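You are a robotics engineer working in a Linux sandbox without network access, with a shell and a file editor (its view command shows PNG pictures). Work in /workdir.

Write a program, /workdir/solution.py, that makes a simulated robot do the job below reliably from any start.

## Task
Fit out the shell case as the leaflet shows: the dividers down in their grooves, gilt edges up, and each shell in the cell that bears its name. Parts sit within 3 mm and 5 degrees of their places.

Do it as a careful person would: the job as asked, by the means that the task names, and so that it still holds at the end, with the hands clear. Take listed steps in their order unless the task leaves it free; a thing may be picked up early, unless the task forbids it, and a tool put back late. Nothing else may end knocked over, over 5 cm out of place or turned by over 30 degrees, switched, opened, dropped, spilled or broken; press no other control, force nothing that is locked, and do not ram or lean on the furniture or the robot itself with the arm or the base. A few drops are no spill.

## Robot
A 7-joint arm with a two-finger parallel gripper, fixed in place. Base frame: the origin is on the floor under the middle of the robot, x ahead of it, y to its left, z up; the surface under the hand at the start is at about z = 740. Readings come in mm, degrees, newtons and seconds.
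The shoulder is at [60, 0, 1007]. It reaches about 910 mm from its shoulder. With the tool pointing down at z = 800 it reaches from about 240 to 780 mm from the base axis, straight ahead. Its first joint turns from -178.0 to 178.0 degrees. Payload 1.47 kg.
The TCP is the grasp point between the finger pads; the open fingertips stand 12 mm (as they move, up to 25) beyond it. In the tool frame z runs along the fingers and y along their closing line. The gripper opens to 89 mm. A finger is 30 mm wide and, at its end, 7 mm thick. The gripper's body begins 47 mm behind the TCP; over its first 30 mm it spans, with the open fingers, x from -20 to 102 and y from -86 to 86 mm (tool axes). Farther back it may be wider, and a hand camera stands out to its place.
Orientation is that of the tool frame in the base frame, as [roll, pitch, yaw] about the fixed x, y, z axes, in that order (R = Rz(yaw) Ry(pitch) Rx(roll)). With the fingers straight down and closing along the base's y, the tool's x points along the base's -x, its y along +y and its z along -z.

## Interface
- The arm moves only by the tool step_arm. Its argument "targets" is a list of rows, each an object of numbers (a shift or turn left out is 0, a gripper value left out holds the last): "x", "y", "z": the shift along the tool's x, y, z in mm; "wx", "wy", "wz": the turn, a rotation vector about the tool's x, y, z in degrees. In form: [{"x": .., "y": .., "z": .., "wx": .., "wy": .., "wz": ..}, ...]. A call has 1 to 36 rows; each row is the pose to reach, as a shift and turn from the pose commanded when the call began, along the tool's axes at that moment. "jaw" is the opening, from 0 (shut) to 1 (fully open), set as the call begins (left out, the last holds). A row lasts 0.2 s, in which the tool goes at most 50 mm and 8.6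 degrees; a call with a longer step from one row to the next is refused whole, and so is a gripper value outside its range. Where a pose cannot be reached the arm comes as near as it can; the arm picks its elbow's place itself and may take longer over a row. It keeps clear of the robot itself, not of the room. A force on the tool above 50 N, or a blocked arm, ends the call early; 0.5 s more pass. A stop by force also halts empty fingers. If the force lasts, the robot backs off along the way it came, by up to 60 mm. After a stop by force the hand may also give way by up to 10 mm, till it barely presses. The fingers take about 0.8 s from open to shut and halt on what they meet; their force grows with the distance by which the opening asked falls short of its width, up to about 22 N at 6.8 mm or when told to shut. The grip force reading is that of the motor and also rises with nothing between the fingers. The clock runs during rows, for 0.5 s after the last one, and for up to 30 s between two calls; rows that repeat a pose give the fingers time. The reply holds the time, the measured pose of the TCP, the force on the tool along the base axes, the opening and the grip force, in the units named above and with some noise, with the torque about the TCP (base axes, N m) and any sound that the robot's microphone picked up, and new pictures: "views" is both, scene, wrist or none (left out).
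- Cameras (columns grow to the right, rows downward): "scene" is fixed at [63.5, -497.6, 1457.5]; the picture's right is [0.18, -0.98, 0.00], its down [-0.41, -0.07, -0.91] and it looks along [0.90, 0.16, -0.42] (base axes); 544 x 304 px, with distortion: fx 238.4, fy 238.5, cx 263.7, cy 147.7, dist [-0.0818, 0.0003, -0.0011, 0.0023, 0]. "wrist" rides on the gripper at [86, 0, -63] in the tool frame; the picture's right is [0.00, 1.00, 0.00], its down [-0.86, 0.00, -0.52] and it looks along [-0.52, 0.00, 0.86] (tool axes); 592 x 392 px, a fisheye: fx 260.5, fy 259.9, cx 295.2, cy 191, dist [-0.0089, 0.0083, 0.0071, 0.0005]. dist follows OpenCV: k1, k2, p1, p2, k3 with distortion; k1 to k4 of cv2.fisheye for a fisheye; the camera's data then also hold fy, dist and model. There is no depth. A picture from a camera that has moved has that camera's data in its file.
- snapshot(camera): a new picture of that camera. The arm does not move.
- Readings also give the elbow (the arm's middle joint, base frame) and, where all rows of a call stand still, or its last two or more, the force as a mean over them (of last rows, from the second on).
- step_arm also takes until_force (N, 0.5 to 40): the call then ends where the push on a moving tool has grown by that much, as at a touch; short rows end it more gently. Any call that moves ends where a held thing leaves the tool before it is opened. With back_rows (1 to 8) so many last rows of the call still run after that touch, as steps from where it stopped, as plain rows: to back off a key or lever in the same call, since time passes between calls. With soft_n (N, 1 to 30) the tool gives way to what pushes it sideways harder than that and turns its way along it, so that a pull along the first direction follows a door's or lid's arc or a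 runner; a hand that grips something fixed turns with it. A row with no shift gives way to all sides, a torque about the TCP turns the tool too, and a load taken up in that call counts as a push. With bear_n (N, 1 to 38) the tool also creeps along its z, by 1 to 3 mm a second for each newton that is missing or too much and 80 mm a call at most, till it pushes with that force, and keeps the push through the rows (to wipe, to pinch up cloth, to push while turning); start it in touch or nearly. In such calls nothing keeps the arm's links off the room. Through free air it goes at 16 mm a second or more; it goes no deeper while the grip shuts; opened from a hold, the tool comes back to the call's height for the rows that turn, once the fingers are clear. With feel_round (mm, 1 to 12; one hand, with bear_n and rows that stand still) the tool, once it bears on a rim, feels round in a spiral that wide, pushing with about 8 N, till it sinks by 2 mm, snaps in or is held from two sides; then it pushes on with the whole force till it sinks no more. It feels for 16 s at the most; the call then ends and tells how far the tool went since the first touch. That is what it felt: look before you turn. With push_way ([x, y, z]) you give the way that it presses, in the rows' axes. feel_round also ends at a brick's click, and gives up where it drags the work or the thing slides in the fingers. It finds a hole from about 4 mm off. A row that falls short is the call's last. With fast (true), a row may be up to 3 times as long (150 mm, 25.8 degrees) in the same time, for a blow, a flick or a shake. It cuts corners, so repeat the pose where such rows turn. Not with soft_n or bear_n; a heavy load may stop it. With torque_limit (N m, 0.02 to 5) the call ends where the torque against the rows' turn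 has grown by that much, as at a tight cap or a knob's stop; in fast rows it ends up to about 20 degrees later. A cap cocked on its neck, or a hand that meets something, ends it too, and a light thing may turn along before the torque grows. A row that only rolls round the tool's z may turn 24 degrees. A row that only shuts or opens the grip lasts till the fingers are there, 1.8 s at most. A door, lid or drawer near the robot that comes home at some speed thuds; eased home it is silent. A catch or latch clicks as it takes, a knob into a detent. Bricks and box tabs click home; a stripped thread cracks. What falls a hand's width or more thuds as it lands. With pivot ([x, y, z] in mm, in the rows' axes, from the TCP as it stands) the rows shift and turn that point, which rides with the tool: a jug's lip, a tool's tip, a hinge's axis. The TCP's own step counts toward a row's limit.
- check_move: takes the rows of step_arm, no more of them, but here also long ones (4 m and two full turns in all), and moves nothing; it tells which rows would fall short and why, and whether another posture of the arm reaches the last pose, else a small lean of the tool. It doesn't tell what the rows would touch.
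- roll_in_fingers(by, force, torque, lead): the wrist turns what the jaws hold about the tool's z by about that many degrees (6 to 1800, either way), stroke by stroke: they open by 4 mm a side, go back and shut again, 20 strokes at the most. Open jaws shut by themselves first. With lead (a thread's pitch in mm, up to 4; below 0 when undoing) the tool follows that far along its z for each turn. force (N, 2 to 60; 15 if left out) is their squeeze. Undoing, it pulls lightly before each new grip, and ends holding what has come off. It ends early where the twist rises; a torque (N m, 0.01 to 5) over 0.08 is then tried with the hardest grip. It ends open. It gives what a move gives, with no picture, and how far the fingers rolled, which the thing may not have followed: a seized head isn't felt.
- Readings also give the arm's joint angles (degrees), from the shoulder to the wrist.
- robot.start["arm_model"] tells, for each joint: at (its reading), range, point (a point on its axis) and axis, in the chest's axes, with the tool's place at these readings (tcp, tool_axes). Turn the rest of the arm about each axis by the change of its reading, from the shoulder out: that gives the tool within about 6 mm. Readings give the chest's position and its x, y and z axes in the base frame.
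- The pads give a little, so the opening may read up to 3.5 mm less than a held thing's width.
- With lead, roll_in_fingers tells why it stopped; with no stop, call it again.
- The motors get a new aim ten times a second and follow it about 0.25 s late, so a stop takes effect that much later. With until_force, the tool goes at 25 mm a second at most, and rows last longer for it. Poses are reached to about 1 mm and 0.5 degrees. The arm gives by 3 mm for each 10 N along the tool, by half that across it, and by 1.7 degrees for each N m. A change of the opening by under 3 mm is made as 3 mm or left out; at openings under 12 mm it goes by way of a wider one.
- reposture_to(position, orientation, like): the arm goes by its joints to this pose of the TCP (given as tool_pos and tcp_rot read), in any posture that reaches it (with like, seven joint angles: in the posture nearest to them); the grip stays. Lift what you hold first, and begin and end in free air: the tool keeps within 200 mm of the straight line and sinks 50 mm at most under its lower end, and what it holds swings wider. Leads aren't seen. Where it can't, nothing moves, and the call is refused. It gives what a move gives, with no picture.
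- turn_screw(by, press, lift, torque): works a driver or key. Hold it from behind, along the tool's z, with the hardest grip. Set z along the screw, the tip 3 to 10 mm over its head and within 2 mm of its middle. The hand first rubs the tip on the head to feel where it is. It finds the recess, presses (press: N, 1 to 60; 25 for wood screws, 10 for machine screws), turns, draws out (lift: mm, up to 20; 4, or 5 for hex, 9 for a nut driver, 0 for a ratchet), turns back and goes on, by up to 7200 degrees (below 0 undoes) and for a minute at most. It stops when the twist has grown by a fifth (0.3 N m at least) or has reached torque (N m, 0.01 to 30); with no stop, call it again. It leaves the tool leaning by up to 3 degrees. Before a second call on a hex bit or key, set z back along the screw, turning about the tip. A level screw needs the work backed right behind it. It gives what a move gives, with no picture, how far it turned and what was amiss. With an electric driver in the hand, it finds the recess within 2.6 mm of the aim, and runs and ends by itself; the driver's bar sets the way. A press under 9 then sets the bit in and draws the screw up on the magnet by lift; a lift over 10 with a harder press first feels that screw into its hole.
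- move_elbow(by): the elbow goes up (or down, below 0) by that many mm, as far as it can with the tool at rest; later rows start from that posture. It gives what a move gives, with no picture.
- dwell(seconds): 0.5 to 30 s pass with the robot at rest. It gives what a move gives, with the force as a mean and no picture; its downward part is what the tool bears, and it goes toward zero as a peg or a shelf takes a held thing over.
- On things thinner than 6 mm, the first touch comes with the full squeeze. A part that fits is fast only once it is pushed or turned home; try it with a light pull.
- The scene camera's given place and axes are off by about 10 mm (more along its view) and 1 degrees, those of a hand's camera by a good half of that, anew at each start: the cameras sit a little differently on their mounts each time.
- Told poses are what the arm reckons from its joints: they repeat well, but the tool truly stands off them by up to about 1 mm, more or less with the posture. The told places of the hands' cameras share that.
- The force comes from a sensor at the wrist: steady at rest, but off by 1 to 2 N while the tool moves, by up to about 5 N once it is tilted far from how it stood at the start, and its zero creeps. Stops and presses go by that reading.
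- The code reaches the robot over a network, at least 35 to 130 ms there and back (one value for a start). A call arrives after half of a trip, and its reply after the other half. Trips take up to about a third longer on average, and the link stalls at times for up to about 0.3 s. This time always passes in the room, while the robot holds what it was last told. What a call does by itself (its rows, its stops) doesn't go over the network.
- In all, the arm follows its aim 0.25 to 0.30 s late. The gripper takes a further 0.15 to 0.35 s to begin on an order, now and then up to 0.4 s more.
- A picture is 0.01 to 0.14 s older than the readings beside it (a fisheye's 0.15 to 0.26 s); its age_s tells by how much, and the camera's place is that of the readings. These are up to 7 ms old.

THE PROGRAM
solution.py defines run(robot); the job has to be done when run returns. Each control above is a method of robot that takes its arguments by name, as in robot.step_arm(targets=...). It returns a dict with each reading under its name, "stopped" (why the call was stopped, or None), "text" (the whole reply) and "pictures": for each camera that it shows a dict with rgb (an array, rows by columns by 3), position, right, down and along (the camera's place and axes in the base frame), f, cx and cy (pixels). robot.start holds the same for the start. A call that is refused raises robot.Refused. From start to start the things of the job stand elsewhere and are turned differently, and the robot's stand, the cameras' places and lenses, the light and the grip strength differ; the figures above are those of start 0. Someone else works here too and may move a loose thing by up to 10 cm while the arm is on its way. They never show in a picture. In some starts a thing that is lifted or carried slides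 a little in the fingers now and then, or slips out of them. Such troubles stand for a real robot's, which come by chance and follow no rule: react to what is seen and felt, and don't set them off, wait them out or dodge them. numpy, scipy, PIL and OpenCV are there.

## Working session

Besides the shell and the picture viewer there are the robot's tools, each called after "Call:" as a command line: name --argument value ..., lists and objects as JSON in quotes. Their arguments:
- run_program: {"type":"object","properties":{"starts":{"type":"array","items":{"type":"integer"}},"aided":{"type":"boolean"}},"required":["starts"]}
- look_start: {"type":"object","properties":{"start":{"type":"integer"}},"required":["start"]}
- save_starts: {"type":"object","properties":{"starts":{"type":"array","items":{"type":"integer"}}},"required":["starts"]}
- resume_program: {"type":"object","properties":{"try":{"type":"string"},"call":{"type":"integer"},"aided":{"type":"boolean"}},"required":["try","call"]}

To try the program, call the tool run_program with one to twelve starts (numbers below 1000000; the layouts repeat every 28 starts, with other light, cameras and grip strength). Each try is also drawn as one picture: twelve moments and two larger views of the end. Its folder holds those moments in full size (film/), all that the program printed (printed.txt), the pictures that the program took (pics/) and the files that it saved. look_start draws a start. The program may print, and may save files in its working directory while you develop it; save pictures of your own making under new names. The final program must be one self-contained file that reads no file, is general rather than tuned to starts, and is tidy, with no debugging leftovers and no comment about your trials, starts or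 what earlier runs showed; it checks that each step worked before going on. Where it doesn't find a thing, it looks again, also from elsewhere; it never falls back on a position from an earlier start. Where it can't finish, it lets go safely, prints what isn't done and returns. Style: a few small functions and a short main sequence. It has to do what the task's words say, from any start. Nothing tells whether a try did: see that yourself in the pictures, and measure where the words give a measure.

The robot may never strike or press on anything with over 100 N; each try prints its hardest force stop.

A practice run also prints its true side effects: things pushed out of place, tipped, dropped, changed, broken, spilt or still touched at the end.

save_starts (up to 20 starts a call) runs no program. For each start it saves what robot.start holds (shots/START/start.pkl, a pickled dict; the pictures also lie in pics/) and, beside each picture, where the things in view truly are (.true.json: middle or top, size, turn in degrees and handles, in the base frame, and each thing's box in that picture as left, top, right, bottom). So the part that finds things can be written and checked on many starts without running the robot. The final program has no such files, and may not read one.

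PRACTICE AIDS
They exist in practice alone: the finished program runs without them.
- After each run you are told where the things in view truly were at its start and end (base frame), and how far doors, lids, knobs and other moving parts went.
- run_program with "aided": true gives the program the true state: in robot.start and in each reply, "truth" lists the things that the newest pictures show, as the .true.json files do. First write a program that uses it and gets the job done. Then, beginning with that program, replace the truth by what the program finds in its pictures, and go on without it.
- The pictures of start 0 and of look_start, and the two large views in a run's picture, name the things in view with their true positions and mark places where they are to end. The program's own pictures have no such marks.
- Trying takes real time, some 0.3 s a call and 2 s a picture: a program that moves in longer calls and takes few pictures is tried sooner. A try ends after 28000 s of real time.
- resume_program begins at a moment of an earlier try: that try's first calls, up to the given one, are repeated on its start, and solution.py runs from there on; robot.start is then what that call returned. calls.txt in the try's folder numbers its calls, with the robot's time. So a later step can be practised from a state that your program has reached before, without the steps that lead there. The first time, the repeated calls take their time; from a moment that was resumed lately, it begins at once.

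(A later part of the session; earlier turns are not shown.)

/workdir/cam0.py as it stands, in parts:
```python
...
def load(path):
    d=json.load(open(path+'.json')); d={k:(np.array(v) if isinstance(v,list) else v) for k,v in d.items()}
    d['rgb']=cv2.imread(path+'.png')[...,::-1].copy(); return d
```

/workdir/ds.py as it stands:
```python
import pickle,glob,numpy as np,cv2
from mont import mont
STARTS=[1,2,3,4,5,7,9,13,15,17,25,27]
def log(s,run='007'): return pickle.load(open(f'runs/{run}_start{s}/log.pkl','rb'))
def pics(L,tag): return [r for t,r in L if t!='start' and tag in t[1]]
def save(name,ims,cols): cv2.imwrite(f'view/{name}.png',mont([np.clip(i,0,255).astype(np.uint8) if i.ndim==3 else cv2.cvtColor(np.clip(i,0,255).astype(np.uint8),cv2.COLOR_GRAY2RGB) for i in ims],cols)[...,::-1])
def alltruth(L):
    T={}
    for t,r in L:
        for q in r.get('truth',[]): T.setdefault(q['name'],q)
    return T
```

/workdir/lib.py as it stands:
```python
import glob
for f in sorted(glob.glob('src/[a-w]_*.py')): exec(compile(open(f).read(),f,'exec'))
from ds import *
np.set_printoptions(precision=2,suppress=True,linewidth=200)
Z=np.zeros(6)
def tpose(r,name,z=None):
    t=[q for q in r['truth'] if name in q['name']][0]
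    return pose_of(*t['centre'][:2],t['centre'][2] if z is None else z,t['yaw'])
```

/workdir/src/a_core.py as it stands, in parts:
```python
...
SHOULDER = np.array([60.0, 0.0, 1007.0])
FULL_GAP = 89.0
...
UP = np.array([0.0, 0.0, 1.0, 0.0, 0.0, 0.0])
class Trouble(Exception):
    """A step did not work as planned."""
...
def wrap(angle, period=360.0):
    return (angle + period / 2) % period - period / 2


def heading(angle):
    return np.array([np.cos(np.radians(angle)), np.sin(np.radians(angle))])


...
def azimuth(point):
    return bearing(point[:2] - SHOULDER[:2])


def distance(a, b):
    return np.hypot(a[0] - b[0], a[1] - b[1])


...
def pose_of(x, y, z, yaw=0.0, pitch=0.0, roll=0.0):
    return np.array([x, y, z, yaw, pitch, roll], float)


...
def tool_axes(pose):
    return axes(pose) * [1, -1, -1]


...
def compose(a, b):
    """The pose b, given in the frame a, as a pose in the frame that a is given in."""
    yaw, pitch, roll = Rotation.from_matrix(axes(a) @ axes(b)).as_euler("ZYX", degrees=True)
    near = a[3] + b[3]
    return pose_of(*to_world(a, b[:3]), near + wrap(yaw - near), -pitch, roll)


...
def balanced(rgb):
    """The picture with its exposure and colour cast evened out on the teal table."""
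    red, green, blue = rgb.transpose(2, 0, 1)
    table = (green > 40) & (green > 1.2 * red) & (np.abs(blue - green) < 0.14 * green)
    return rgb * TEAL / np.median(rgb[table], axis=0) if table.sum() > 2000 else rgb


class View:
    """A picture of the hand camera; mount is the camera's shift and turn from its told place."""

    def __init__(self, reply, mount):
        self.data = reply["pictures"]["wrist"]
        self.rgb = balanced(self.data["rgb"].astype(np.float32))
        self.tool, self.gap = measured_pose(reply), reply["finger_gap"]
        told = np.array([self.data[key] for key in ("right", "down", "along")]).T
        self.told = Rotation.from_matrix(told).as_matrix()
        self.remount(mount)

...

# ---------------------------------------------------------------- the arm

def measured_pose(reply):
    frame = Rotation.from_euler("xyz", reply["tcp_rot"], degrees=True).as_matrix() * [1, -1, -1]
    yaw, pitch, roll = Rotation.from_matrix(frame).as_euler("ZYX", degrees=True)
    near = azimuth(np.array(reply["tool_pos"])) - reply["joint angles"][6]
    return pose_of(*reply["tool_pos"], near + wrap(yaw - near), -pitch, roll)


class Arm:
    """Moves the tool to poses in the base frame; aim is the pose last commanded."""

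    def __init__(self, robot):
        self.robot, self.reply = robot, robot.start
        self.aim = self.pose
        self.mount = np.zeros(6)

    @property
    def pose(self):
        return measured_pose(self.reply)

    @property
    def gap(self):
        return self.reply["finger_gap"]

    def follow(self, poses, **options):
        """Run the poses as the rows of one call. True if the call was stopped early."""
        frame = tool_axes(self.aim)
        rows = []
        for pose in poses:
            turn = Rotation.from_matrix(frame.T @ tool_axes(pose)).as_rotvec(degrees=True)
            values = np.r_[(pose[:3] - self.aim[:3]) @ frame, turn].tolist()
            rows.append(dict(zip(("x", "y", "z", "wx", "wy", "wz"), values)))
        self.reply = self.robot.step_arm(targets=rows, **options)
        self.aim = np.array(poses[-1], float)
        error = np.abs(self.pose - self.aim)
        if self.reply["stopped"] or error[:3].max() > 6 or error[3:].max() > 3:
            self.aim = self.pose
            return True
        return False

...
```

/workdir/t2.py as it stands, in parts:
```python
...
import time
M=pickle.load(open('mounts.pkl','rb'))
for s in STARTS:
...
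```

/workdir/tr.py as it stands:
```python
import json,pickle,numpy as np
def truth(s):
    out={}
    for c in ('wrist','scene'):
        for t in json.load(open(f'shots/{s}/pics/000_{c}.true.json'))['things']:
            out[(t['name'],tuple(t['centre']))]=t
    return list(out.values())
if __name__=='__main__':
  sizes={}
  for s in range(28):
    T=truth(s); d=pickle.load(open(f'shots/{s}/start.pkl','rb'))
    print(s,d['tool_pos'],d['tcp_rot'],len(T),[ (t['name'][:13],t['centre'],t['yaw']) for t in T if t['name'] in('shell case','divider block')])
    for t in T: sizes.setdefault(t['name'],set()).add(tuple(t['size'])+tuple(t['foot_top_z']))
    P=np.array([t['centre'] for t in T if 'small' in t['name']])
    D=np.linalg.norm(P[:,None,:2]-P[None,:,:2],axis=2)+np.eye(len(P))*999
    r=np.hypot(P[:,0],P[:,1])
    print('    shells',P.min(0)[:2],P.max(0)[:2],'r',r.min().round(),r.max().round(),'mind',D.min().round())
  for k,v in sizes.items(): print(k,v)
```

View /workdir/start0/pics/000_scene.png

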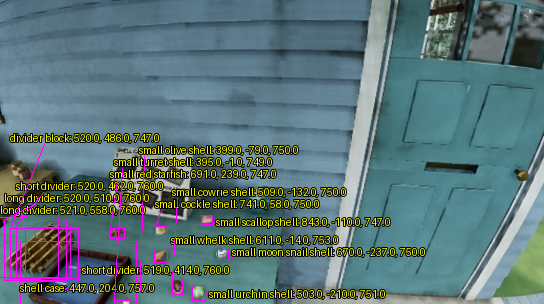

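View /workdir/start0/pics/000_wrist.png

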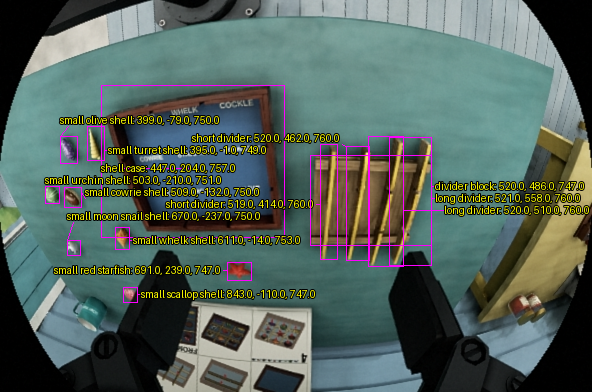

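```bash
cd /workdir && cat > t.py <<'EOF'
from lib import *
from tr import truth
for s in range(28):
    T=truth(s)
    c=[t for t in T if t['name']=='shell case'][0]; r=[t for t in T if t['name']=='divider block']
    oth=[(t['name'],t['centre'][:2]) for t in T if 'shell' not in t['name'] and 'divider' not in t['name'] and 'star' not in t['name']]
    print(s,'case',c['centre'][:2],c['yaw'],'rack',r and (r[0]['centre'][:2],r[0]['yaw']),[(t['name'][0],round(distance(t['centre'],SHOULDER))) for t in T if t['name'].endswith('divider')],oth)
    print('    ',[(t['name'].replace('small ','').replace('red ','')[:4],round(distance(t['centre'],SHOULDER)),round(azimuth(np.array(t['centre'])))) for t in T if 'small' in t['name']])
print(T[0])
EOF
python3 t.py
```

```text
0 case [447.0, 204.0] 93.0 rack ([520.0, 486.0], -1.0) [('l', 724), ('l', 687), ('s', 652), ('s', 618)] []
     [('scal', 791, -8), ('whel', 551, -1), ('cock', 683, 5), ('cowr', 468, -16), ('star', 675, 21), ('moon', 654, -21), ('turr', 335, 0), ('urch', 490, -25), ('oliv', 348, -13)]
1 case [568.0, 157.0] 173.0 rack [] [('l', 715), ('l', 686), ('s', 659), ('s', 634)] []
     [('scal', 542, -28), ('whel', 656, -4), ('cock', 356, -26), ('cowr', 257, -4), ('star', 698, 5), ('moon', 577, -2), ('turr', 594, -12), ('urch', 269, 16), ('oliv', 392, -12)]
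2 case [625.0, 142.0] -170.0 rack [] [('l', 733), ('l', 709), ('s', 689), ('s', 672)] []
     [('scal', 251, 2), ('whel', 504, -32), ('cock', 480, -5), ('cowr', 308, 19), ('star', 654, -12), ('moon', 658, -4), ('turr', 534, -17), ('urch', 378, -33), ('oliv', 396, 24)]
3 case [388.0, 73.0] 94.0 rack [] [('l', 772), ('l', 740), ('s', 710), ('s', 682)] []
     [('scal', 546, -16), ('whel', 673, -4), ('cock', 591, -4), ('cowr', 334, -23), ('star', 621, 6), ('moon', 412, -20), ('turr', 636, -14), ('urch', 520, 9), ('oliv', 602, -27)]
4 case [596.0, 304.0] -92.0 rack [] [('l', 843), ('l', 796), ('s', 748), ('s', 701)] []
     [('scal', 291, -7), ('whel', 499, 16), ('cock', 701, 1), ('cowr', 314, 15), ('star', 668, 10), ('moon', 442, 9), ('turr', 622, -5), ('urch', 524, 7), ('oliv', 425, 30)]
5 case [495.0, 272.0] -180.0 rack ([436.0, 522.0], -3.0) [('l', 704), ('l', 663), ('s', 623), ('s', 584)] []
     [('scal', 419, -12), ('whel', 649, 18), ('cock', 585, 5), ('cowr', 323, 2), ('star', 690, -1), ('moon', 496, 3), ('turr', 650, 9), ('urch', 533, -18), ('oliv', 391, 13)]
6 case [596.0, 209.0] -89.0 rack ([513.0, 474.0], 8.0) [('l', 703), ('l', 671), ('s', 641), ('s', 614)] []
     [('scal', 686, -1), ('whel', 433, -2), ('cock', 582, 0), ('cowr', 523, -21), ('star', 745, 18), ('moon', 541, -12), ('turr', 506, -2), ('urch', 375, -20), ('oliv', 655, -21)]
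7 case [605.0, 0.0] -90.0 rack [] [('l', 594), ('l', 575), ('s', 559), ('s', 547)] []
     [('scal', 833, -23), ('whel', 644, -28), ('cock', 758, -14), ('cowr', 441, -40), ('star', 652, -18), ('moon', 799, -29), ('turr', 374, -13), ('urch', 618, -36), ('oliv', 717, -7)]
8 case [430.0, 340.0] -90.0 rack ([455.0, 591.0], -4.0) [('l', 774), ('l', 731), ('s', 690), ('s', 649)] []
     [('scal', 409, 13), ('whel', 703, 5), ('cock', 381, -9), ('cowr', 308, 10), ('star', 576, -5), ('moon', 569, 5), ('turr', 631, 30), ('urch', 623, 12), ('oliv', 643, 21)]
9 case [541.0, 297.0] -97.0 rack [] [('l', 795), ('l', 758), ('s', 721), ('s', 687)] []
     [('scal', 734, 25), ('whel', 294, -25), ('cock', 478, -5), ('cowr', 672, -10), ('star', 395, 1), ('moon', 683, 12), ('turr', 654, 4), ('urch', 504, 12), ('oliv', 569, -9)]
10 case [555.0, 250.0] -90.0 rack [] [('l', 739), ('l', 697), ('s', 656), ('s', 615)] []
     [('scal', 564, -1), ('whel', 450, 9), ('cock', 413, -29), ('cowr', 376, -9), ('star', 682, 9), ('moon', 684, -1), ('turr', 556, -20), ('urch', 287, 31), ('oliv', 459, -20)]
11 case [552.0, 139.0] -89.0 rack ([523.0, 413.0], -12.0) [('l', 680), ('l', 640), ('s', 602), ('s', 564)] []
     [('scal', 390, -28), ('whel', 728, 20), ('cock', 665, 3), ('cowr', 463, -9), ('star', 579, -14), ('moon', 590, -25), ('turr', 680, -3), ('urch', 697, -11), ('oliv', 361, 29)]
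12 case [516.0, 120.0] -101.0 rack ([486.0, 423.0], -19.0) [('l', 665), ('l', 622), ('s', 579), ('s', 537)] []
     [('scal', 662, -18), ('whel', 636, -11), ('cock', 697, 16), ('cowr', 497, -25), ('star', 225, -21), ('moon', 656, 2), ('turr', 388, -38), ('urch', 440, -15), ('oliv', 544, -13)]
13 case [463.0, 261.0] 180.0 rack [] [('l', 728), ('l', 707), ('s', 688), ('s', 673)] []
     [('scal', 672, -5), ('whel', 742, 30), ('cock', 606, -14), ('cowr', 339, 9), ('star', 556, 5), ('moon', 681, 8), ('turr', 462, -10), ('urch', 467, -19), ('oliv', 470, 4)]
14 case [546.0, 155.0] -94.0 rack ([508.0, 432.0], 28.0) [('l', 645), ('l', 629), ('s', 615), ('s', 606)] []
     [('scal', 316, -28), ('whel', 578, -4), ('cock', 291, -2), ('cowr', 491, -26), ('star', 773, -10), ('moon', 612, -26), ('turr', 491, -14), ('urch', 366, -4), ('oliv', 626, -17)]
15 case [567.0, -1.0] -84.0 rack ([611.0, 300.0], 18.0) [('l', 644), ('l', 632), ('s', 623), ('s', 618)] []
     [('scal', 613, -47), ('whel', 556, -23), ('cock', 352, -18), ('cowr', 789, -33), ('star', 657, -23), ('moon', 799, -25), ('turr', 750, -18), ('urch', 373, -36), ('oliv', 748, -8)]
16 case [605.0, 150.0] -90.0 rack [] [('l', 711), ('l', 670), ('s', 627), ('s', 587)] []
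     [('scal', 476, -15), ('whel', 753, -5), ('cock', 375, 27), ('cowr', 760, -11), ('star', 558, -11), ('moon', 558, -25), ('turr', 675, -5), ('urch', 679, -18), ('oliv', 624, -23)]
17 case [560.0, 146.0] -88.0 rack [] [('l', 665), ('l', 649), ('s', 635), ('s', 626)] []
     [('scal', 236, 25), ('whel', 710, 17), ('cock', 446, -33), ('cowr', 579, -13), ('star', 683, -5), ('moon', 687, 3), ('turr', 412, -10), ('urch', 485, -6), ('oliv', 208, -12)]
18 case [549.0, 257.0] -92.0 rack ([527.0, 545.0], -12.0) [('l', 781), ('l', 739), ('s', 696), ('s', 656)] []
     [('scal', 384, -15), ('whel', 722, -12), ('cock', 360, 31), ('cowr', 306, -10), ('star', 533, 2), ('moon', 649, -4), ('turr', 370, 13), ('urch', 668, 11), ('oliv', 529, -7)]
19 case [555.0, 200.0] -90.0 rack [] [('l', 708), ('l', 697), ('s', 689), ('s', 683)] []
     [('scal', 531, -16), ('whel', 686, -19), ('cock', 447, 3), ('cowr', 402, -20), ('star', 588, -3), ('moon', 730, -5), ('turr', 555, -26), ('urch', 682, 15), ('oliv', 258, 9)]
20 case [575.0, 300.0] -97.0 rack [] [('l', 811), ('l', 765), ('s', 719), ('s', 674)] []
     [('scal', 435, -3), ('whel', 570, 9), ('cock', 333, 4), ('cowr', 308, -13), ('star', 427, -15), ('moon', 711, 1), ('turr', 434, 13), ('urch', 708, 15), ('oliv', 736, -8)]
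21 case [547.0, 320.0] 175.0 rack ([546.0, 588.0], 13.0) [('l', 808), ('l', 777), ('s', 748), ('s', 721)] []
     [('scal', 333, -2), ('whel', 419, 20), ('cock', 403, -15), ('cowr', 547, -10), ('star', 537, -2), ('moon', 655, -10), ('turr', 474, 11), ('urch', 609, 13), ('oliv', 349, 35)]
22 case [474.0, 49.0] -175.0 rack [] [('l', 711), ('l', 681), ('s', 653), ('s', 626)] []
     [('scal', 669, -11), ('whel', 749, -28), ('cock', 623, -40), ('cowr', 593, -14), ('star', 757, -19), ('moon', 508, -16), ('turr', 574, -30), ('urch', 613, 7), ('oliv', 425, -37)]
23 case [608.0, 139.0] -88.0 rack [] [('l', 782), ('l', 739), ('s', 698), ('s', 658)] []
     [('scal', 392, -17), ('whel', 615, -19), ('cock', 624, -30), ('cowr', 434, -30), ('star', 719, 3), ('moon', 695, -14), ('turr', 514, -16), ('urch', 600, -4), ('oliv', 478, -7)]
24 case [603.0, 222.0] 2.0 rack [] [('l', 754), ('l', 720), ('s', 688), ('s', 658)] []
     [('scal', 652, -7), ('whel', 698, -14), ('cock', 454, -17), ('cowr', 557, 3), ('star', 375, -27), ('moon', 559, -25), ('turr', 440, -6), ('urch', 514, -12), ('oliv', 359, 24)]
25 case [509.0, 200.0] -89.0 rack ([580.0, 466.0], -8.0) [('l', 755), ('l', 717), ('s', 681), ('s', 645)] []
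     [('scal', 523, -6), ('whel', 701, -2), ('cock', 258, -19), ('cowr', 777, 2), ('star', 616, 10), ('moon', 631, -2), ('turr', 800, -9), ('urch', 532, -23), ('oliv', 391, -8)]
26 case [557.0, 244.0] 90.0 rack [] [('l', 738), ('l', 700), ('s', 663), ('s', 629)] []
     [('scal', 683, -11), ('whel', 508, 2), ('cock', 675, 7), ('cowr', 472, -18), ('star', 311, 25), ('moon', 267, 0), ('turr', 599, 0), ('urch', 747, -2), ('oliv', 336, -9)]
27 case [629.0, 5.0] -89.0 rack [] [('l', 695), ('l', 675), ('s', 657), ('s', 643)] []
     [('scal', 663, -29), ('whel', 710, -14), ('cock', 500, -23), ('cowr', 702, -35), ('star', 627, -21), ('moon', 364, -36), ('turr', 433, -32), ('urch', 579, -48), ('oliv', 735, -19)]
{'name': 'shell case', 'centre': [629.0, 5.0, 757.0], 'size': [260.0, 224.0, 34.0], 'yaw': -89.0, 'tilt': 0, 'foot_top_z': [740.0, 774.0], 'box': [69, 139, 157, 214]}
```

View /workdir/runs/008_start1/film.png

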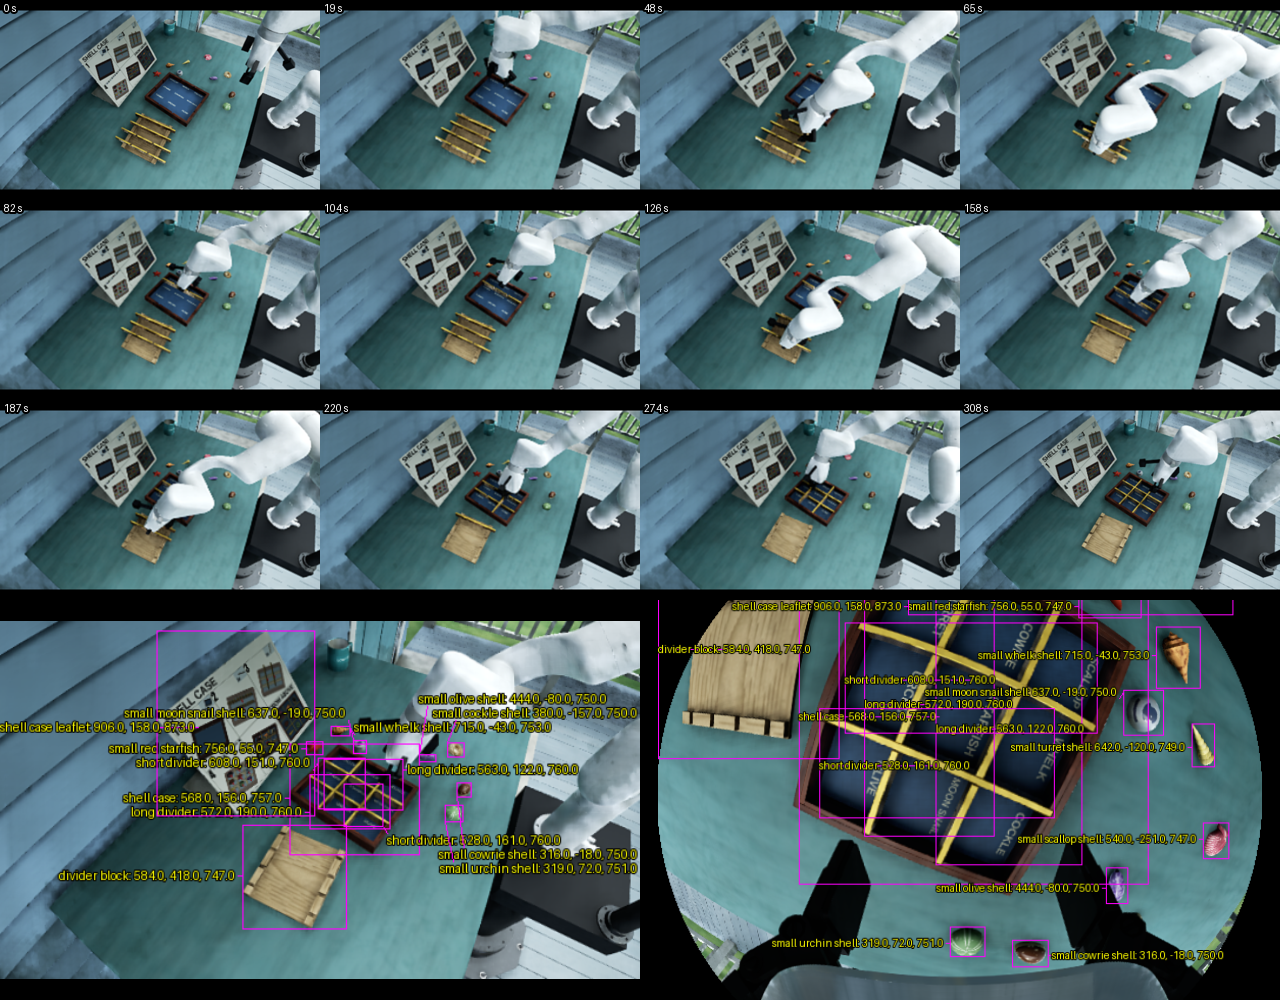

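```bash
cd /workdir && sed -n '20,60p' runs/011_start1/calls_log.txt | cut -c1-260; python3 - <<'EOF'
import pickle
L=pickle.load(open('/workdir/runs/011_start1/log.pkl','rb'))
r=L[5][1]
print([k for k in r]); print(r['text'])
EOF
grep -n "touched\|stop" runs/010_start2/calls_log.txt | head -5 | cut -c1-400; tail -3 runs/011_start1/calls.txt | cut -c1-300
```

```text
20 31.8 look_from>travel><genexpr> [574.1, 155.4, 919.5, 16.9, -0.1, -0.2] F [-0.4, 0.3, -0.2] [-0.04, -0.04, 0.0] g 88.8 0.1 j [15, 15, 2, 106, -1, 59, 1] {}  
21 32.9 calibrate>look_from>look [574.6, 155.5, 920.3, 16.9, -0.1, -0.2] F [-0.3, -0.1, 0.3] [0.02, -0.04, 0.0] g 88.8 0.1 j [15, 15, 2, 106, -1, 59, 1] {}  
22 36.5 look_from>travel><genexpr> [582.0, 148.2, 900.2, 137.0, -0.1, -0.1] F [0.1, -0.1, 0.4] [0.03, 0.02, 0.0] g 88.8 0.1 j [1, 18, 16, 106, -6, 57, -117] {}  
23 37.6 calibrate>look_from>look [581.9, 148.2, 900.3, 136.9, -0.2, -0.1] F [0.2, -0.2, 0.3] [0.04, 0.02, 0.0] g 88.8 0.1 j [1, 18, 16, 106, -6, 57, -117] {}  
24 38.6 look_from>travel><genexpr> [593.4, 138.1, 849.9, 136.8, -0.1, -0.1] F [0.2, 0.0, 0.4] [0.0, 0.04, 0.0] g 88.8 0.1 j [1, 24, 15, 107, -8, 50, -117] {}  
25 39.5 look_from>travel><genexpr> [593.1, 137.7, 835.3, 136.9, -0.2, -0.1] F [0.1, -0.3, 0.3] [0.05, 0.0, 0.0] g 88.8 0.0 j [1, 25, 15, 108, -8, 48, -117] {}  
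26 40.5 calibrate>look_from>look [592.9, 137.7, 835.3, 136.9, -0.2, -0.1] F [0.0, -0.1, 0.2] [0.02, 0.0, 0.0] g 88.8 0.1 j [1, 25, 15, 108, -8, 48, -117] {}  
27 41.6 look_from>travel><genexpr> [592.8, 138.3, 850.0, 136.9, -0.2, -0.1] F [-0.2, -0.1, 0.2] [0.02, -0.01, 0.0] g 88.8 0.2 j [1, 24, 15, 107, -8, 50, -117] {}  
28 46.3 look_from>travel><genexpr> [591.7, 94.1, 990.6, 10.0, 33.0, 0.2] F [0.3, -0.6, -0.3] [0.1, 0.01, 0.07] g 88.8 0.1 j [-4, -6, 14, 133, 4, 19, -3] {}  
29 47.4 run>look_from>look [591.7, 94.2, 990.2, 10.2, 33.0, 0.2] F [0.3, -0.6, -0.3] [0.09, 0.01, 0.07] g 88.8 0.1 j [-4, -6, 14, 133, 4, 19, -4] {}  
30 49.8 look_from>travel><genexpr> [549.6, -227.9, 990.2, -24.9, 33.0, 0.1] F [0.7, -0.5, 0.4] [0.07, 0.12, 0.02] g 88.8 0.0 j [-22, -6, -3, 133, 0, 19, 0] {}  
31 50.9 run>look_from>look [549.4, -228.2, 990.3, -24.9, 33.0, -0.1] F [0.3, -0.7, -0.1] [0.08, 0.04, 0.04] g 88.8 0.0 j [-22, -6, -3, 133, -1, 19, 0] {}  
32 52.7 look_from>travel><genexpr> [366.7, -256.4, 980.1, -40.1, -0.1, 0.0] F [0.1, 0.1, -0.1] [-0.01, 0.03, 0.0] g 88.8 0.1 j [-29, -14, -10, 129, -3, 65, 2] {}  
33 53.8 run>look_from>look [366.7, -256.7, 980.3, -40.1, -0.2, -0.1] F [-0.2, 0.2, 0.2] [-0.02, -0.02, -0.01] g 88.8 0.2 j [-29, -14, -10, 129, -3, 65, 2] {}  
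34 55.8 look_from>travel><genexpr> [459.7, 0.5, 980.3, 0.3, 0.1, 0.0] F [-0.1, -0.2, 0.2] [0.02, -0.02, 0.0] g 88.8 0.1 j [-9, -14, 8, 129, 2, 65, -2] {}  
35 56.9 run>look_from>look [459.7, 0.4, 980.3, 0.1, 0.1, 0.1] F [-0.1, 0.0, 0.1] [0.0, -0.01, 0.0] g 88.8 0.1 j [-9, -14, 8, 129, 2, 64, -2] {}  
36 58.9 look_from>travel><genexpr> [365.3, 257.5, 980.1, 40.1, -0.0, -0.2] F [0.0, 0.2, 0.6] [-0.03, 0.01, 0.01] g 88.8 0.1 j [11, -16, 26, 129, 7, 65, -6] {}  
37 60.0 run>look_from>look [365.6, 257.1, 980.2, 40.0, 0.1, -0.1] F [0.0, -0.4, 0.1] [0.05, 0.0, 0.0] g 88.8 0.1 j [11, -16, 26, 129, 8, 65, -6] {}  
38 64.5 look_from>travel><genexpr> [482.4, -220.2, 850.9, -27.6, 15.2, -0.1] F [0.2, -0.4, 0.4] [0.06, 0.04, 0.01] g 88.8 0.1 j [-22, 4, -6, 140, 0, 22, 0] {}  
39 65.3 look_from>travel><genexpr> [482.3, -221.0, 827.5, -27.6, 15.2, -0.1] F [0.3, 0.1, 0.2] [0.0, 0.07, -0.01] g 88.8 0.0 j [-22, 7, -5, 140, 2, 18, -1] {}  
40 67.2 look_down>look_from>look [482.6, -221.4, 827.3, -27.6, 15.2, -0.1] F [0.0, -0.1, 0.2] [0.03, 0.01, 0.0] g 88.8 0.1 j [-22, 7, -5, 140, 2, 18, -1] {}  
41 69.0 run>run>open_to [482.6, -221.3, 827.3, -27.6, 15.2, -0.1] F [0.1, 0.1, 0.4] [0.0, 0.03, -0.01] g 61.9 0.1 j [-22, 7, -5, 140, 2, 18, -1] {'jaw': 0.7005564729549346}  
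42 69.8 run>travel><genexpr> [482.6, -221.2, 830.8, -27.6, 15.2, -0.1] F [0.4, -0.3, 0.0] [0.04, 0.06, 0.0] g 61.9 0.0 j [-22, 7, -6, 140, 2, 18, -1] {}  
43 71.5 run>travel><genexpr> [541.1, -253.0, 830.6, -5.7, -0.3, 0.1] F [0.1, 0.0, 0.1] [0.01, 0.02, 0.0] g 61.9 0.1 j [-26, 24, -2, 109, 1, 47, -23] {}  
44 72.3 run>travel><genexpr> [541.4, -252.7, 797.6, -5.8, -0.0, -0.0] F [0.1, -0.2, -0.1] [0.02, 0.02, 0.0] g 61.9 0.0 j [-25, 27, -2, 111, 2, 42, -23] {}  
45 73.5 run>run><genexpr> [541.7, -252.5, 766.2, -5.8, -0.0, -0.0] F [0.1, -0.3, 0.7] [0.04, 0.02, 0.0] g 61.9 0.0 j [-27, 30, -1, 111, 0, 38, -22] {}  
46 75.4 run>run><genexpr> [541.7, -253.3, 760.7, -5.8, -0.0, -0.0] F [0.0, -0.5, 0.7] [0.06, 0.03, 0.0] g 61.9 0.0 j [-27, 31, -1, 111, 0, 38, -22] {'until_force': 3} stopped in row 6: the force on the tool changed by as much a 
47 76.2 run>run><genexpr> [540.8, -253.7, 761.0, -5.8, -0.0, -0.0] F [0.2, 0.0, 0.4] [0.0, 0.03, -0.01] g 61.9 0.1 j [-27, 31, -1, 111, 1, 38, -22] {}  
48 77.7 run>run>open_to [540.7, -253.8, 762.5, -5.8, -0.0, -0.0] F [0.2, -0.1, 1.9] [0.04, 0.03, 0.0] g 54.9 23.6 j [-27, 31, -1, 111, 1, 38, -22] {'jaw': 0.5095452369998784}  
49 78.9 run>run><genexpr> [540.2, -253.2, 791.8, -5.8, -0.0, -0.0] F [0.0, -0.5, -0.1] [0.06, 0.0, 0.0] g 54.9 23.1 j [-27, 27, -1, 111, 0, 42, -22] {}  
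50 80.0 run>run>look [540.4, -253.3, 792.3, -5.8, -0.0, -0.0] F [0.0, -0.3, 0.1] [0.04, 0.0, 0.0] g 54.9 22.9 j [-27, 27, -1, 111, 0, 42, -22] {}  
51 81.0 run>run><genexpr> [540.8, -253.5, 782.8, -5.8, -0.0, -0.0] F [0.3, -0.4, 0.3] [0.07, 0.05, 0.0] g 54.9 23.2 j [-27, 28, -1, 111, 1, 40, -22] {}  
52 82.5 run>run>open_to [540.7, -253.4, 782.9, -5.8, -0.0, -0.0] F [-0.1, -0.3, 0.6] [0.05, 0.0, 0.01] g 58.5 0.0 j [-27, 28, -1, 111, 1, 40, -22] {'jaw': 0.6556126527302155}  
53 83.5 run>run><genexpr> [540.0, -253.2, 807.1, -5.8, -0.0, -0.0] F [-0.1, -0.2, 0.1] [0.02, 0.0, 0.0] g 58.5 0.1 j [-27, 26, -1, 111, 0, 44, -22] {}  
54 85.2 run>run>open_to [540.0, -253.2, 807.1, -5.8, -0.0, -0.0] F [0.1, -0.2, 0.2] [0.03, 0.02, 0.0] g 88.8 0.1 j [-27, 26, -1, 111, 0, 44, -22] {'jaw': 1.0}  
55 86.2 look_from>travel><genexpr> [539.9, -253.0, 849.8, -5.8, -0.0, -0.0] F [0.1, -0.1, 0.3] [0.03, 0.02, 0.0] g 88.8 0.1 j [-27, 22, -1, 109, 0, 49, -22] {}  
56 87.8 look_from>travel><genexpr> [480.9, -220.8, 849.8, -27.8, 15.0, 0.2] F [0.3, -0.6, 0.0] [0.09, 0.05, 0.02] g 88.8 0.0 j [-24, 4, -3, 140, 1, 22, -1] {}  
57 88.7 look_from>travel><genexpr> [481.3, -221.5, 826.4, -27.6, 14.9, 0.2] F [0.4, -0.7, 0.2] [0.1, 0.08, 0.02] g 88.8 0.0 j [-24, 7, -3, 140, 2, 18, -2] {}  
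58 89.7 look_down>look_from>look [481.0, -221.7, 826.7, -27.7, 14.9, 0.2] F [0.4, -0.7, 0.3] [0.11, 0.07, 0.02] g 88.8 0.1 j [-24, 7, -3, 140, 2, 18, -2] {}  
59 91.5 run>run>open_to [481.0, -221.7, 826.7, -27.7, 14.9, 0.2] F [0.4, -0.6, 0.3] [0.09, 0.07, 0.01] g 61.9 0.0 j [-24, 7, -3, 140, 2, 18, -2] {'jaw': 0.7005564729549346}  
60 92.3 run>travel><genexpr> [481.1, -221.5, 830.0, -27.7, 14.9, 0.2] F [0.3, -0.8, 0.2] [0.12, 0.05, 0.02] g 61.9 0.2 j [-24, 6, -3, 140, 2, 18, -2] {}  
['stopped', 'text', 't', 'tool_pos', 'tcp_rot', 'force', 'mean force', 'ft_torque', 'finger_gap', 'grip_force', 'joint angles', 'elbow', "joints allow a turn about the tool's z of", 'chest position', 'chest axes', 'pictures']
t: 20.5
tool_pos: [577.6, 164.8, 900.4]
tcp_rot: [180.0, 0.0, -103.0]
force: [0.0, -0.3, 0.4]
mean force: [0.0, -0.25, 0.34]
ft_torque: [0.03, 0.0, -0.01]
finger_gap: 88.8
grip_force: 0.1
joint angles: [32.3, 18.2, -16.3, 105.7, 6.0, 56.9, 116.5]
elbow: [186.0, 62.0, 1270.1]
joints allow a turn about the tool's z of: [60.0, -300.0]
chest position: [-0.2, -0.1, 1007.0]
chest axes: [[1.0, 0.0, 0.0], [0.0, 1.0, 0.0], [0.0, 0.0, 1.0]]
63:63 99.8 run>run><genexpr> [309.8, 9.6, 781.3, -34.6, -0.2, -0.1] F [-0.3, 0.1, -0.3] [-0.01, -0.04, 0.0] g 25.2 1.6 j [9, -19, -9, 173, -7, 27, 41] {} stopped in row 2: the held thing left the tool; the commande 
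78:78 123.8 run>run><genexpr> [309.0, 11.3, 782.2, -33.6, -0.3, -0.2] F [-0.5, 0.0, -0.4] [0.02, -0.07, 0.0] g 14.5 2.2 j [11, -20, -11, 173, -8, 27, 42] {} stopped in row 2: the held thing left the tool; the commande 
93:93 147.3 run>run><genexpr> [318.5, 13.6, 778.6, -32.7, 0.6, 0.2] F [-0.3, -0.1, 0.4] [0.03, -0.02, 0.01] g 0.0 22.1 j [13, -17, -12, 172, -9, 25, 42] {} stopped in row 1: the force on the tool passed its limit at  [('stops so far', '1, the hardest at 50 N')]
94:94 148.3 run>run>look [318.5, 13.6, 778.6, -32.7, 0.6, 0.2] F [-0.1, -0.1, 0.6] [0.02, -0.04, 0.01] g 0.0 21.5 j [13, -17, -13, 172, -9, 24, 42] {}  [('stops so far', '1, the hardest at 50 N')]
95:95 150.1 run>run>open_to [318.2, 14.2, 778.5, -32.7, 0.7, 0.3] F [-0.7, -0.3, -0.7] [0.05, -0.1, 0.01] g 62.7 0.1 j [13, -17, -12, 172, -9, 24, 42] {'jaw': 0.7005564729549346}  [('stops so far', '1, the hardest at 50 N')]
436 589.6 s step_arm
437 590.4 s step_arm
438 591.4 s step_arm
```

```bash
cd /workdir && grep -h -o "stopped in row.*" runs/*/calls.txt | sort | uniq -c | sort -rn | head; grep -rh "commanded" runs/*/printed.txt | head -3; cat explib.py | head -40; sed -n '46,47p' runs/011_start1/calls.txt
```

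```text
touch t 112.3 cmd [ 330. -300.  745.] -40 err [-0.3 -0.2  7.4] [-0.14 -0.01 -0.2 ] F [0.1, -0.3, 0.6] [0.05, -0.01, 0.01] gap 88.8 0.1 j [-19.8, 14.8, -26.2, 142.7, 15.4, 24.7, -19.1] stopped in row 17: the force on the tool changed by as much as was asked; the commanded pose now lies on the row's line, as far along as the tool got [("joints allow a turn about the tool's z of", [230.0, -170.0]), ('stopped in row 17', "the force on the tool changed by as much as was asked; the commanded pose now lies on the row's line, as far along as the tool got")]
touch t 119.8 cmd [ 330. -300.  745.] -40 err [ 0.2  0.  13.6] [-0.14 -0.01 -0.2 ] F [0.0, -0.9, 0.2] [0.13, -0.03, 0.0] gap 70.8 0.2 j [-19.2, 13.6, -27.0, 142.7, 14.1, 25.7, -18.1] stopped in row 13: the force on the tool changed by as much as was asked; the commanded pose now lies on the row's line, as far along as the tool got [("joints allow a turn about the tool's z of", [230.0, -170.0]), ('stopped in row 13', "the force on the tool changed by as much as was asked; the commanded pose now lies on the row's line, as far along as the tool got")]
touch t 126.7 cmd [ 330. -300.  745.] -40 err [-0.2 -0.2 17.5] [-0.14 -0.01 -0.2 ] F [0.1, -0.6, 1.1] [0.09, -0.01, 0.0] gap 52.8 0.0 j [-19.0, 12.9, -27.4, 142.7, 13.2, 26.3, -17.5] stopped in row 10: the force on the tool changed by as much as was asked; the commanded pose now lies on the row's line, as far along as the tool got [("joints allow a turn about the tool's z of", [230.0, -170.0]), ('stopped in row 10', "the force on the tool changed by as much as was asked; the commanded pose now lies on the row's line, as far along as the tool got")]
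import numpy as np, cv2, pickle
from scipy.spatial.transform import Rotation as Rot

def pose(r):
    return np.array(r['tool_pos'],float), Rot.from_euler('xyz', r['tcp_rot'], degrees=True).as_matrix()
def ori(yaw, lean=(0,0)):
    return Rot.from_rotvec([lean[1],-lean[0],0],degrees=True).as_matrix()@Rot.from_euler('z',yaw,degrees=True).as_matrix()@np.diag([1.,-1,-1])
class Arm:
    def __init__(s, robot):
        s.robot=robot; s.r=robot.start; s.log=[]
        s.p,s.R=pose(s.r); s.lean=np.zeros(2)
        az=np.degrees(np.arctan2(s.p[1],s.p[0]-60)); g=az-s.r['joint angles'][6]
        y=np.degrees(np.arctan2(s.R[1,0],s.R[0,0])); s.yaw=g+(y-g+180)%360-180
    def go(s,p,yaw=None,lean=(0,0),step=40,hold=2,tag=None,**kw):
        p=np.array(p,float); lean=np.array(lean,float); yaw=s.yaw if yaw is None else yaw
        n=int(max(1,np.ceil(np.linalg.norm(p-s.p)/step),np.ceil((abs(yaw-s.yaw)+np.linalg.norm(lean-s.lean))/8)))
        way=[(s.p+(p-s.p)*k/n,ori(s.yaw+(yaw-s.yaw)*k/n,s.lean+(lean-s.lean)*k/n)) for k in range(1,n+1)]
        parts=[way[i:i+20] for i in range(0,n,20)]
        for i,part in enumerate(parts):
            rows=[dict(zip(('x','y','z','wx','wy','wz'),map(float,np.r_[s.R.T@(q-s.p),Rot.from_matrix(s.R.T@R).as_rotvec(degrees=True)]))) for q,R in part]
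            last=i==len(parts)-1
            s.r=s.robot.step_arm(targets=rows+rows[-1:]*(hold if last else 0),**{k:v for k,v in kw.items() if last or k!='views'})
            s.p,s.R=part[-1]
            if s.r['stopped']: break
        s.yaw,s.lean=yaw,lean
        mp,mR=pose(s.r)
        print(tag,'t',s.r['t'],'cmd',p.round(1),yaw,'err',(mp-p).round(2),Rot.from_matrix(mR@s.R.T).as_rotvec(degrees=True).round(2),'F',s.r['force'],s.r['ft_torque'],'gap',s.r['finger_gap'],s.r['grip_force'],'j',s.r['joint angles'],s.r['stopped'],[ (k,v) for k,v in s.r.items() if k not in KNOWN])
        s.log.append((tag,s.r))
        if s.r['stopped']: s.p=mp
        return s.r
    def save(s,name):
        pickle.dump(s.log,open(name,'wb'))
KNOWN={'stopped','text','t','tool_pos','tcp_rot','force','ft_torque','finger_gap','grip_force','joint angles','elbow','chest position','chest axes','pictures','truth'}
def hd(a): return np.array([np.cos(np.radians(a)),np.sin(np.radians(a))])
46 75.4 s step_arm
47 76.2 s step_arm
```

```bash
cd /workdir && python3 - <<'EOF'
s=open('src/a_core.py').read()
i=s.index("# ---------------------------------------------------------------- the arm")
s=s[:i]+'''# ---------------------------------------------------------------- the arm

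def measured_pose(reply):
    frame = Rotation.from_euler("xyz", reply["tcp_rot"], degrees=True).as_matrix() * [1, -1, -1]
    yaw, pitch, roll = Rotation.from_matrix(frame).as_euler("ZYX", degrees=True)
    near = azimuth(np.array(reply["tool_pos"])) - reply["joint angles"][6]
    return pose_of(*reply["tool_pos"], near + wrap(yaw - near), -pitch, roll)


class Arm:
    """Moves the middle of the jaws to poses in the base frame.

    Aim is the pose last commanded, and jaws is where their middle truly is, seen from the TCP.
    """

    def __init__(self, robot):
        self.robot, self.reply = robot, robot.start
        self.mount, self.jaws = np.zeros(6), np.zeros(6)
        self.aim = self.pose

    @property
    def pose(self):
        return compose(measured_pose(self.reply), self.jaws)

    @property
    def gap(self):
        return self.reply["finger_gap"]

    @property
    def holding(self):
        return self.gap > 3 and self.reply["grip_force"] > 8

    def follow(self, poses, **options):
        """Run the poses as the rows of one call. True if the call was stopped early."""
        start, rows = compose(self.aim, -self.jaws), []
        frame = tool_axes(start)
        for pose in poses:
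            turn = Rotation.from_matrix(frame.T @ tool_axes(pose)).as_rotvec(degrees=True)
            shift = (compose(pose, -self.jaws) - start)[:3] @ frame
            rows.append(dict(zip(("x", "y", "z", "wx", "wy", "wz"), np.r_[shift, turn].tolist())))
        self.reply = self.robot.step_arm(targets=rows, **options)
        stopped = self.reply["stopped"] is not None
        way = np.linspace(self.aim, poses[-1], 1000)
        self.aim = way[np.linalg.norm(way - self.pose, axis=1).argmin() if stopped else -1]
        if np.any(np.abs(self.pose - self.aim) > [6, 6, 6, 3, 3, 3]):
            self.aim, stopped = self.pose, True
        return stopped

    def slide(self, goal, step=40.0, **options):
        """Go straight to the goal, by at most step a row. True if stopped on the way."""
        change = goal - self.aim
        count = max(np.linalg.norm(change[:3]) / step, np.abs(change[3:]).sum() / 8, 1)
        poses = np.linspace(self.aim, goal, int(np.ceil(count)) + 1)[1:]
        return any(self.follow(poses[i:i + 20], **options) for i in range(0, len(poses), 20))

    def go(self, goal, step=40.0, **options):
        if self.slide(goal, step, **options):
            raise Trouble(f"the arm stopped on its way: {self.reply['stopped']}")

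    def travel(self, goal, height):
        """Rise to the height, cross over while well inside the reach, and go on to the goal."""
        ends = [np.r_[p[:2], max(p[2], height), p[3:]] for p in (self.aim, goal)]
        inner = [p - pose_of(*max(distance(p, SHOULDER) - 600, 0) * heading(azimuth(p)), 0)
                 for p in ends]
        direct = all(map(reachable, np.linspace(*ends, 9)))
        for pose in (ends[0], *([] if direct else inner), ends[1], goal):
            if np.abs(pose - self.aim).max() > 0.05:
                self.go(pose)
        self.aim = self.aim + 0.3 * (self.pose - self.aim)

    def feel_down(self, goal, beyond, force=3.0):
        """Come down on the goal, or up to beyond it. Gives how far over it something was met."""
        for height, step in ((5, 3), (-beyond, 1.5)):
            if self.aim[2] > goal[2] + height:
                if self.slide(goal + height * UP, step, until_force=force):
                    break
        return self.aim[2] - goal[2]

    def open_to(self, gap, pose=None):
        poses = [self.aim if pose is None else pose] * 2
        self.follow(poses, jaw=float(np.clip(gap / FULL_GAP, 0, 1)))

    def look(self):
        self.follow([self.aim] * 2, views="wrist")
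        return View(self.reply, self.pose, self.mount)
'''
s=s.replace('''    def __init__(self, reply, mount):
        self.data = reply["pictures"]["wrist"]
        self.rgb = balanced(self.data["rgb"].astype(np.float32))
        self.tool, self.gap = measured_pose(reply), reply["finger_gap"]''','''    def __init__(self, reply, tool, mount):
        self.data = reply["pictures"]["wrist"]
        self.rgb = balanced(self.data["rgb"].astype(np.float32))
        self.tool, self.gap = tool, reply["finger_gap"]''')
open('src/a_core.py','w').write(s)
EOF
cat >> lib.py <<'EOF'
def V(r,mount): return View(r,measured_pose(r),mount)
EOF
python3 - <<'EOF'
import os; os.chdir('/workdir')
exec(open('lib.py').read())
import pickle
M=pickle.load(open('mounts.pkl','rb'))
from tr import truth
for s in STARTS:
    T=alltruth(log(s))
    print(s,[(k,v['centre'],v['size'],v['yaw']) for k,v in T.items() if 'shell' not in k.replace('shell case leaf','') and 'divider' not in k.replace('divider block','') and 'star' not in k])
EOF
```

```text
1 [('teal mug', [894.0, -386.0, 786.0], [116.0, 79.0, 92.0], -110.0), ('shell case leaflet', [906.0, 158.0, 873.0], [420.0, 193.0, 265.0], -87.0), ('divider block', [584.0, 421.0, 747.0], [170.0, 190.0, 15.0], 4.0)]
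2 [('teal mug', [894.0, -336.0, 786.0], [116.0, 79.0, 92.0], -110.0), ('shell case leaflet', [909.0, 211.0, 873.0], [420.0, 193.0, 265.0], -88.0), ('divider block', [570.0, 478.0, 747.0], [170.0, 190.0, 15.0], 18.0)]
3 [('teal mug', [894.0, -386.0, 786.0], [116.0, 79.0, 92.0], -110.0), ('shell case leaflet', [892.0, 123.0, 873.0], [420.0, 193.0, 265.0], -87.0), ('divider block', [668.0, 394.0, 747.0], [170.0, 190.0, 15.0], -6.0)]
4 [('teal mug', [894.0, -236.0, 786.0], [116.0, 79.0, 92.0], -110.0), ('shell case leaflet', [892.0, 308.0, 873.0], [420.0, 193.0, 265.0], -91.0), ('divider block', [565.0, 585.0, 747.0], [170.0, 190.0, 15.0], -32.0)]
5 [('divider block', [436.0, 522.0, 747.0], [170.0, 190.0, 15.0], -3.0), ('shell case leaflet', [888.0, 267.0, 873.0], [420.0, 193.0, 265.0], -90.0), ('teal mug', [894.0, -236.0, 786.0], [116.0, 79.0, 92.0], -110.0)]
7 [('divider block', [563.0, 259.0, 747.0], [170.0, 190.0, 15.0], 8.0), ('shell case leaflet', [955.0, -54.0, 873.0], [420.0, 193.0, 265.0], -91.0), ('teal mug', [944.0, -536.0, 786.0], [116.0, 79.0, 92.0], -110.0)]
9 [('teal mug', [894.0, -236.0, 786.0], [116.0, 79.0, 92.0], -110.0), ('shell case leaflet', [909.0, 312.0, 873.0], [420.0, 193.0, 265.0], -89.0), ('divider block', [510.0, 587.0, 747.0], [170.0, 190.0, 15.0], 4.0)]
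13 [('shell case leaflet', [948.0, 238.0, 873.0], [420.0, 193.0, 265.0], -93.0), ('divider block', [515.0, 528.0, 747.0], [170.0, 190.0, 15.0], 26.0), ('teal mug', [944.0, -286.0, 786.0], [116.0, 79.0, 92.0], -110.0)]
15 [('divider block', [611.0, 300.0, 747.0], [170.0, 190.0, 15.0], 18.0), ('shell case leaflet', [955.0, -2.0, 873.0], [420.0, 193.0, 265.0], -89.0), ('teal mug', [944.0, -536.0, 786.0], [116.0, 79.0, 92.0], -110.0)]
17 [('teal mug', [894.0, -386.0, 786.0], [116.0, 79.0, 92.0], -110.0), ('shell case leaflet', [904.0, 106.0, 873.0], [420.0, 193.0, 265.0], -88.0), ('divider block', [537.0, 429.0, 747.0], [170.0, 190.0, 15.0], 26.0)]
25 [('divider block', [580.0, 466.0, 747.0], [170.0, 190.0, 15.0], -8.0), ('teal mug', [894.0, -336.0, 786.0], [116.0, 79.0, 92.0], -110.0), ('shell case leaflet', [884.0, 308.0, 873.0], [420.0, 193.0, 265.0], -92.0)]
27 [('divider block', [672.0, 261.0, 747.0], [170.0, 190.0, 15.0], 2.0), ('shell case leaflet', [955.0, -69.0, 873.0], [420.0, 193.0, 265.0], -87.0), ('teal mug', [944.0, -536.0, 786.0], [116.0, 79.0, 92.0], -110.0)]
```

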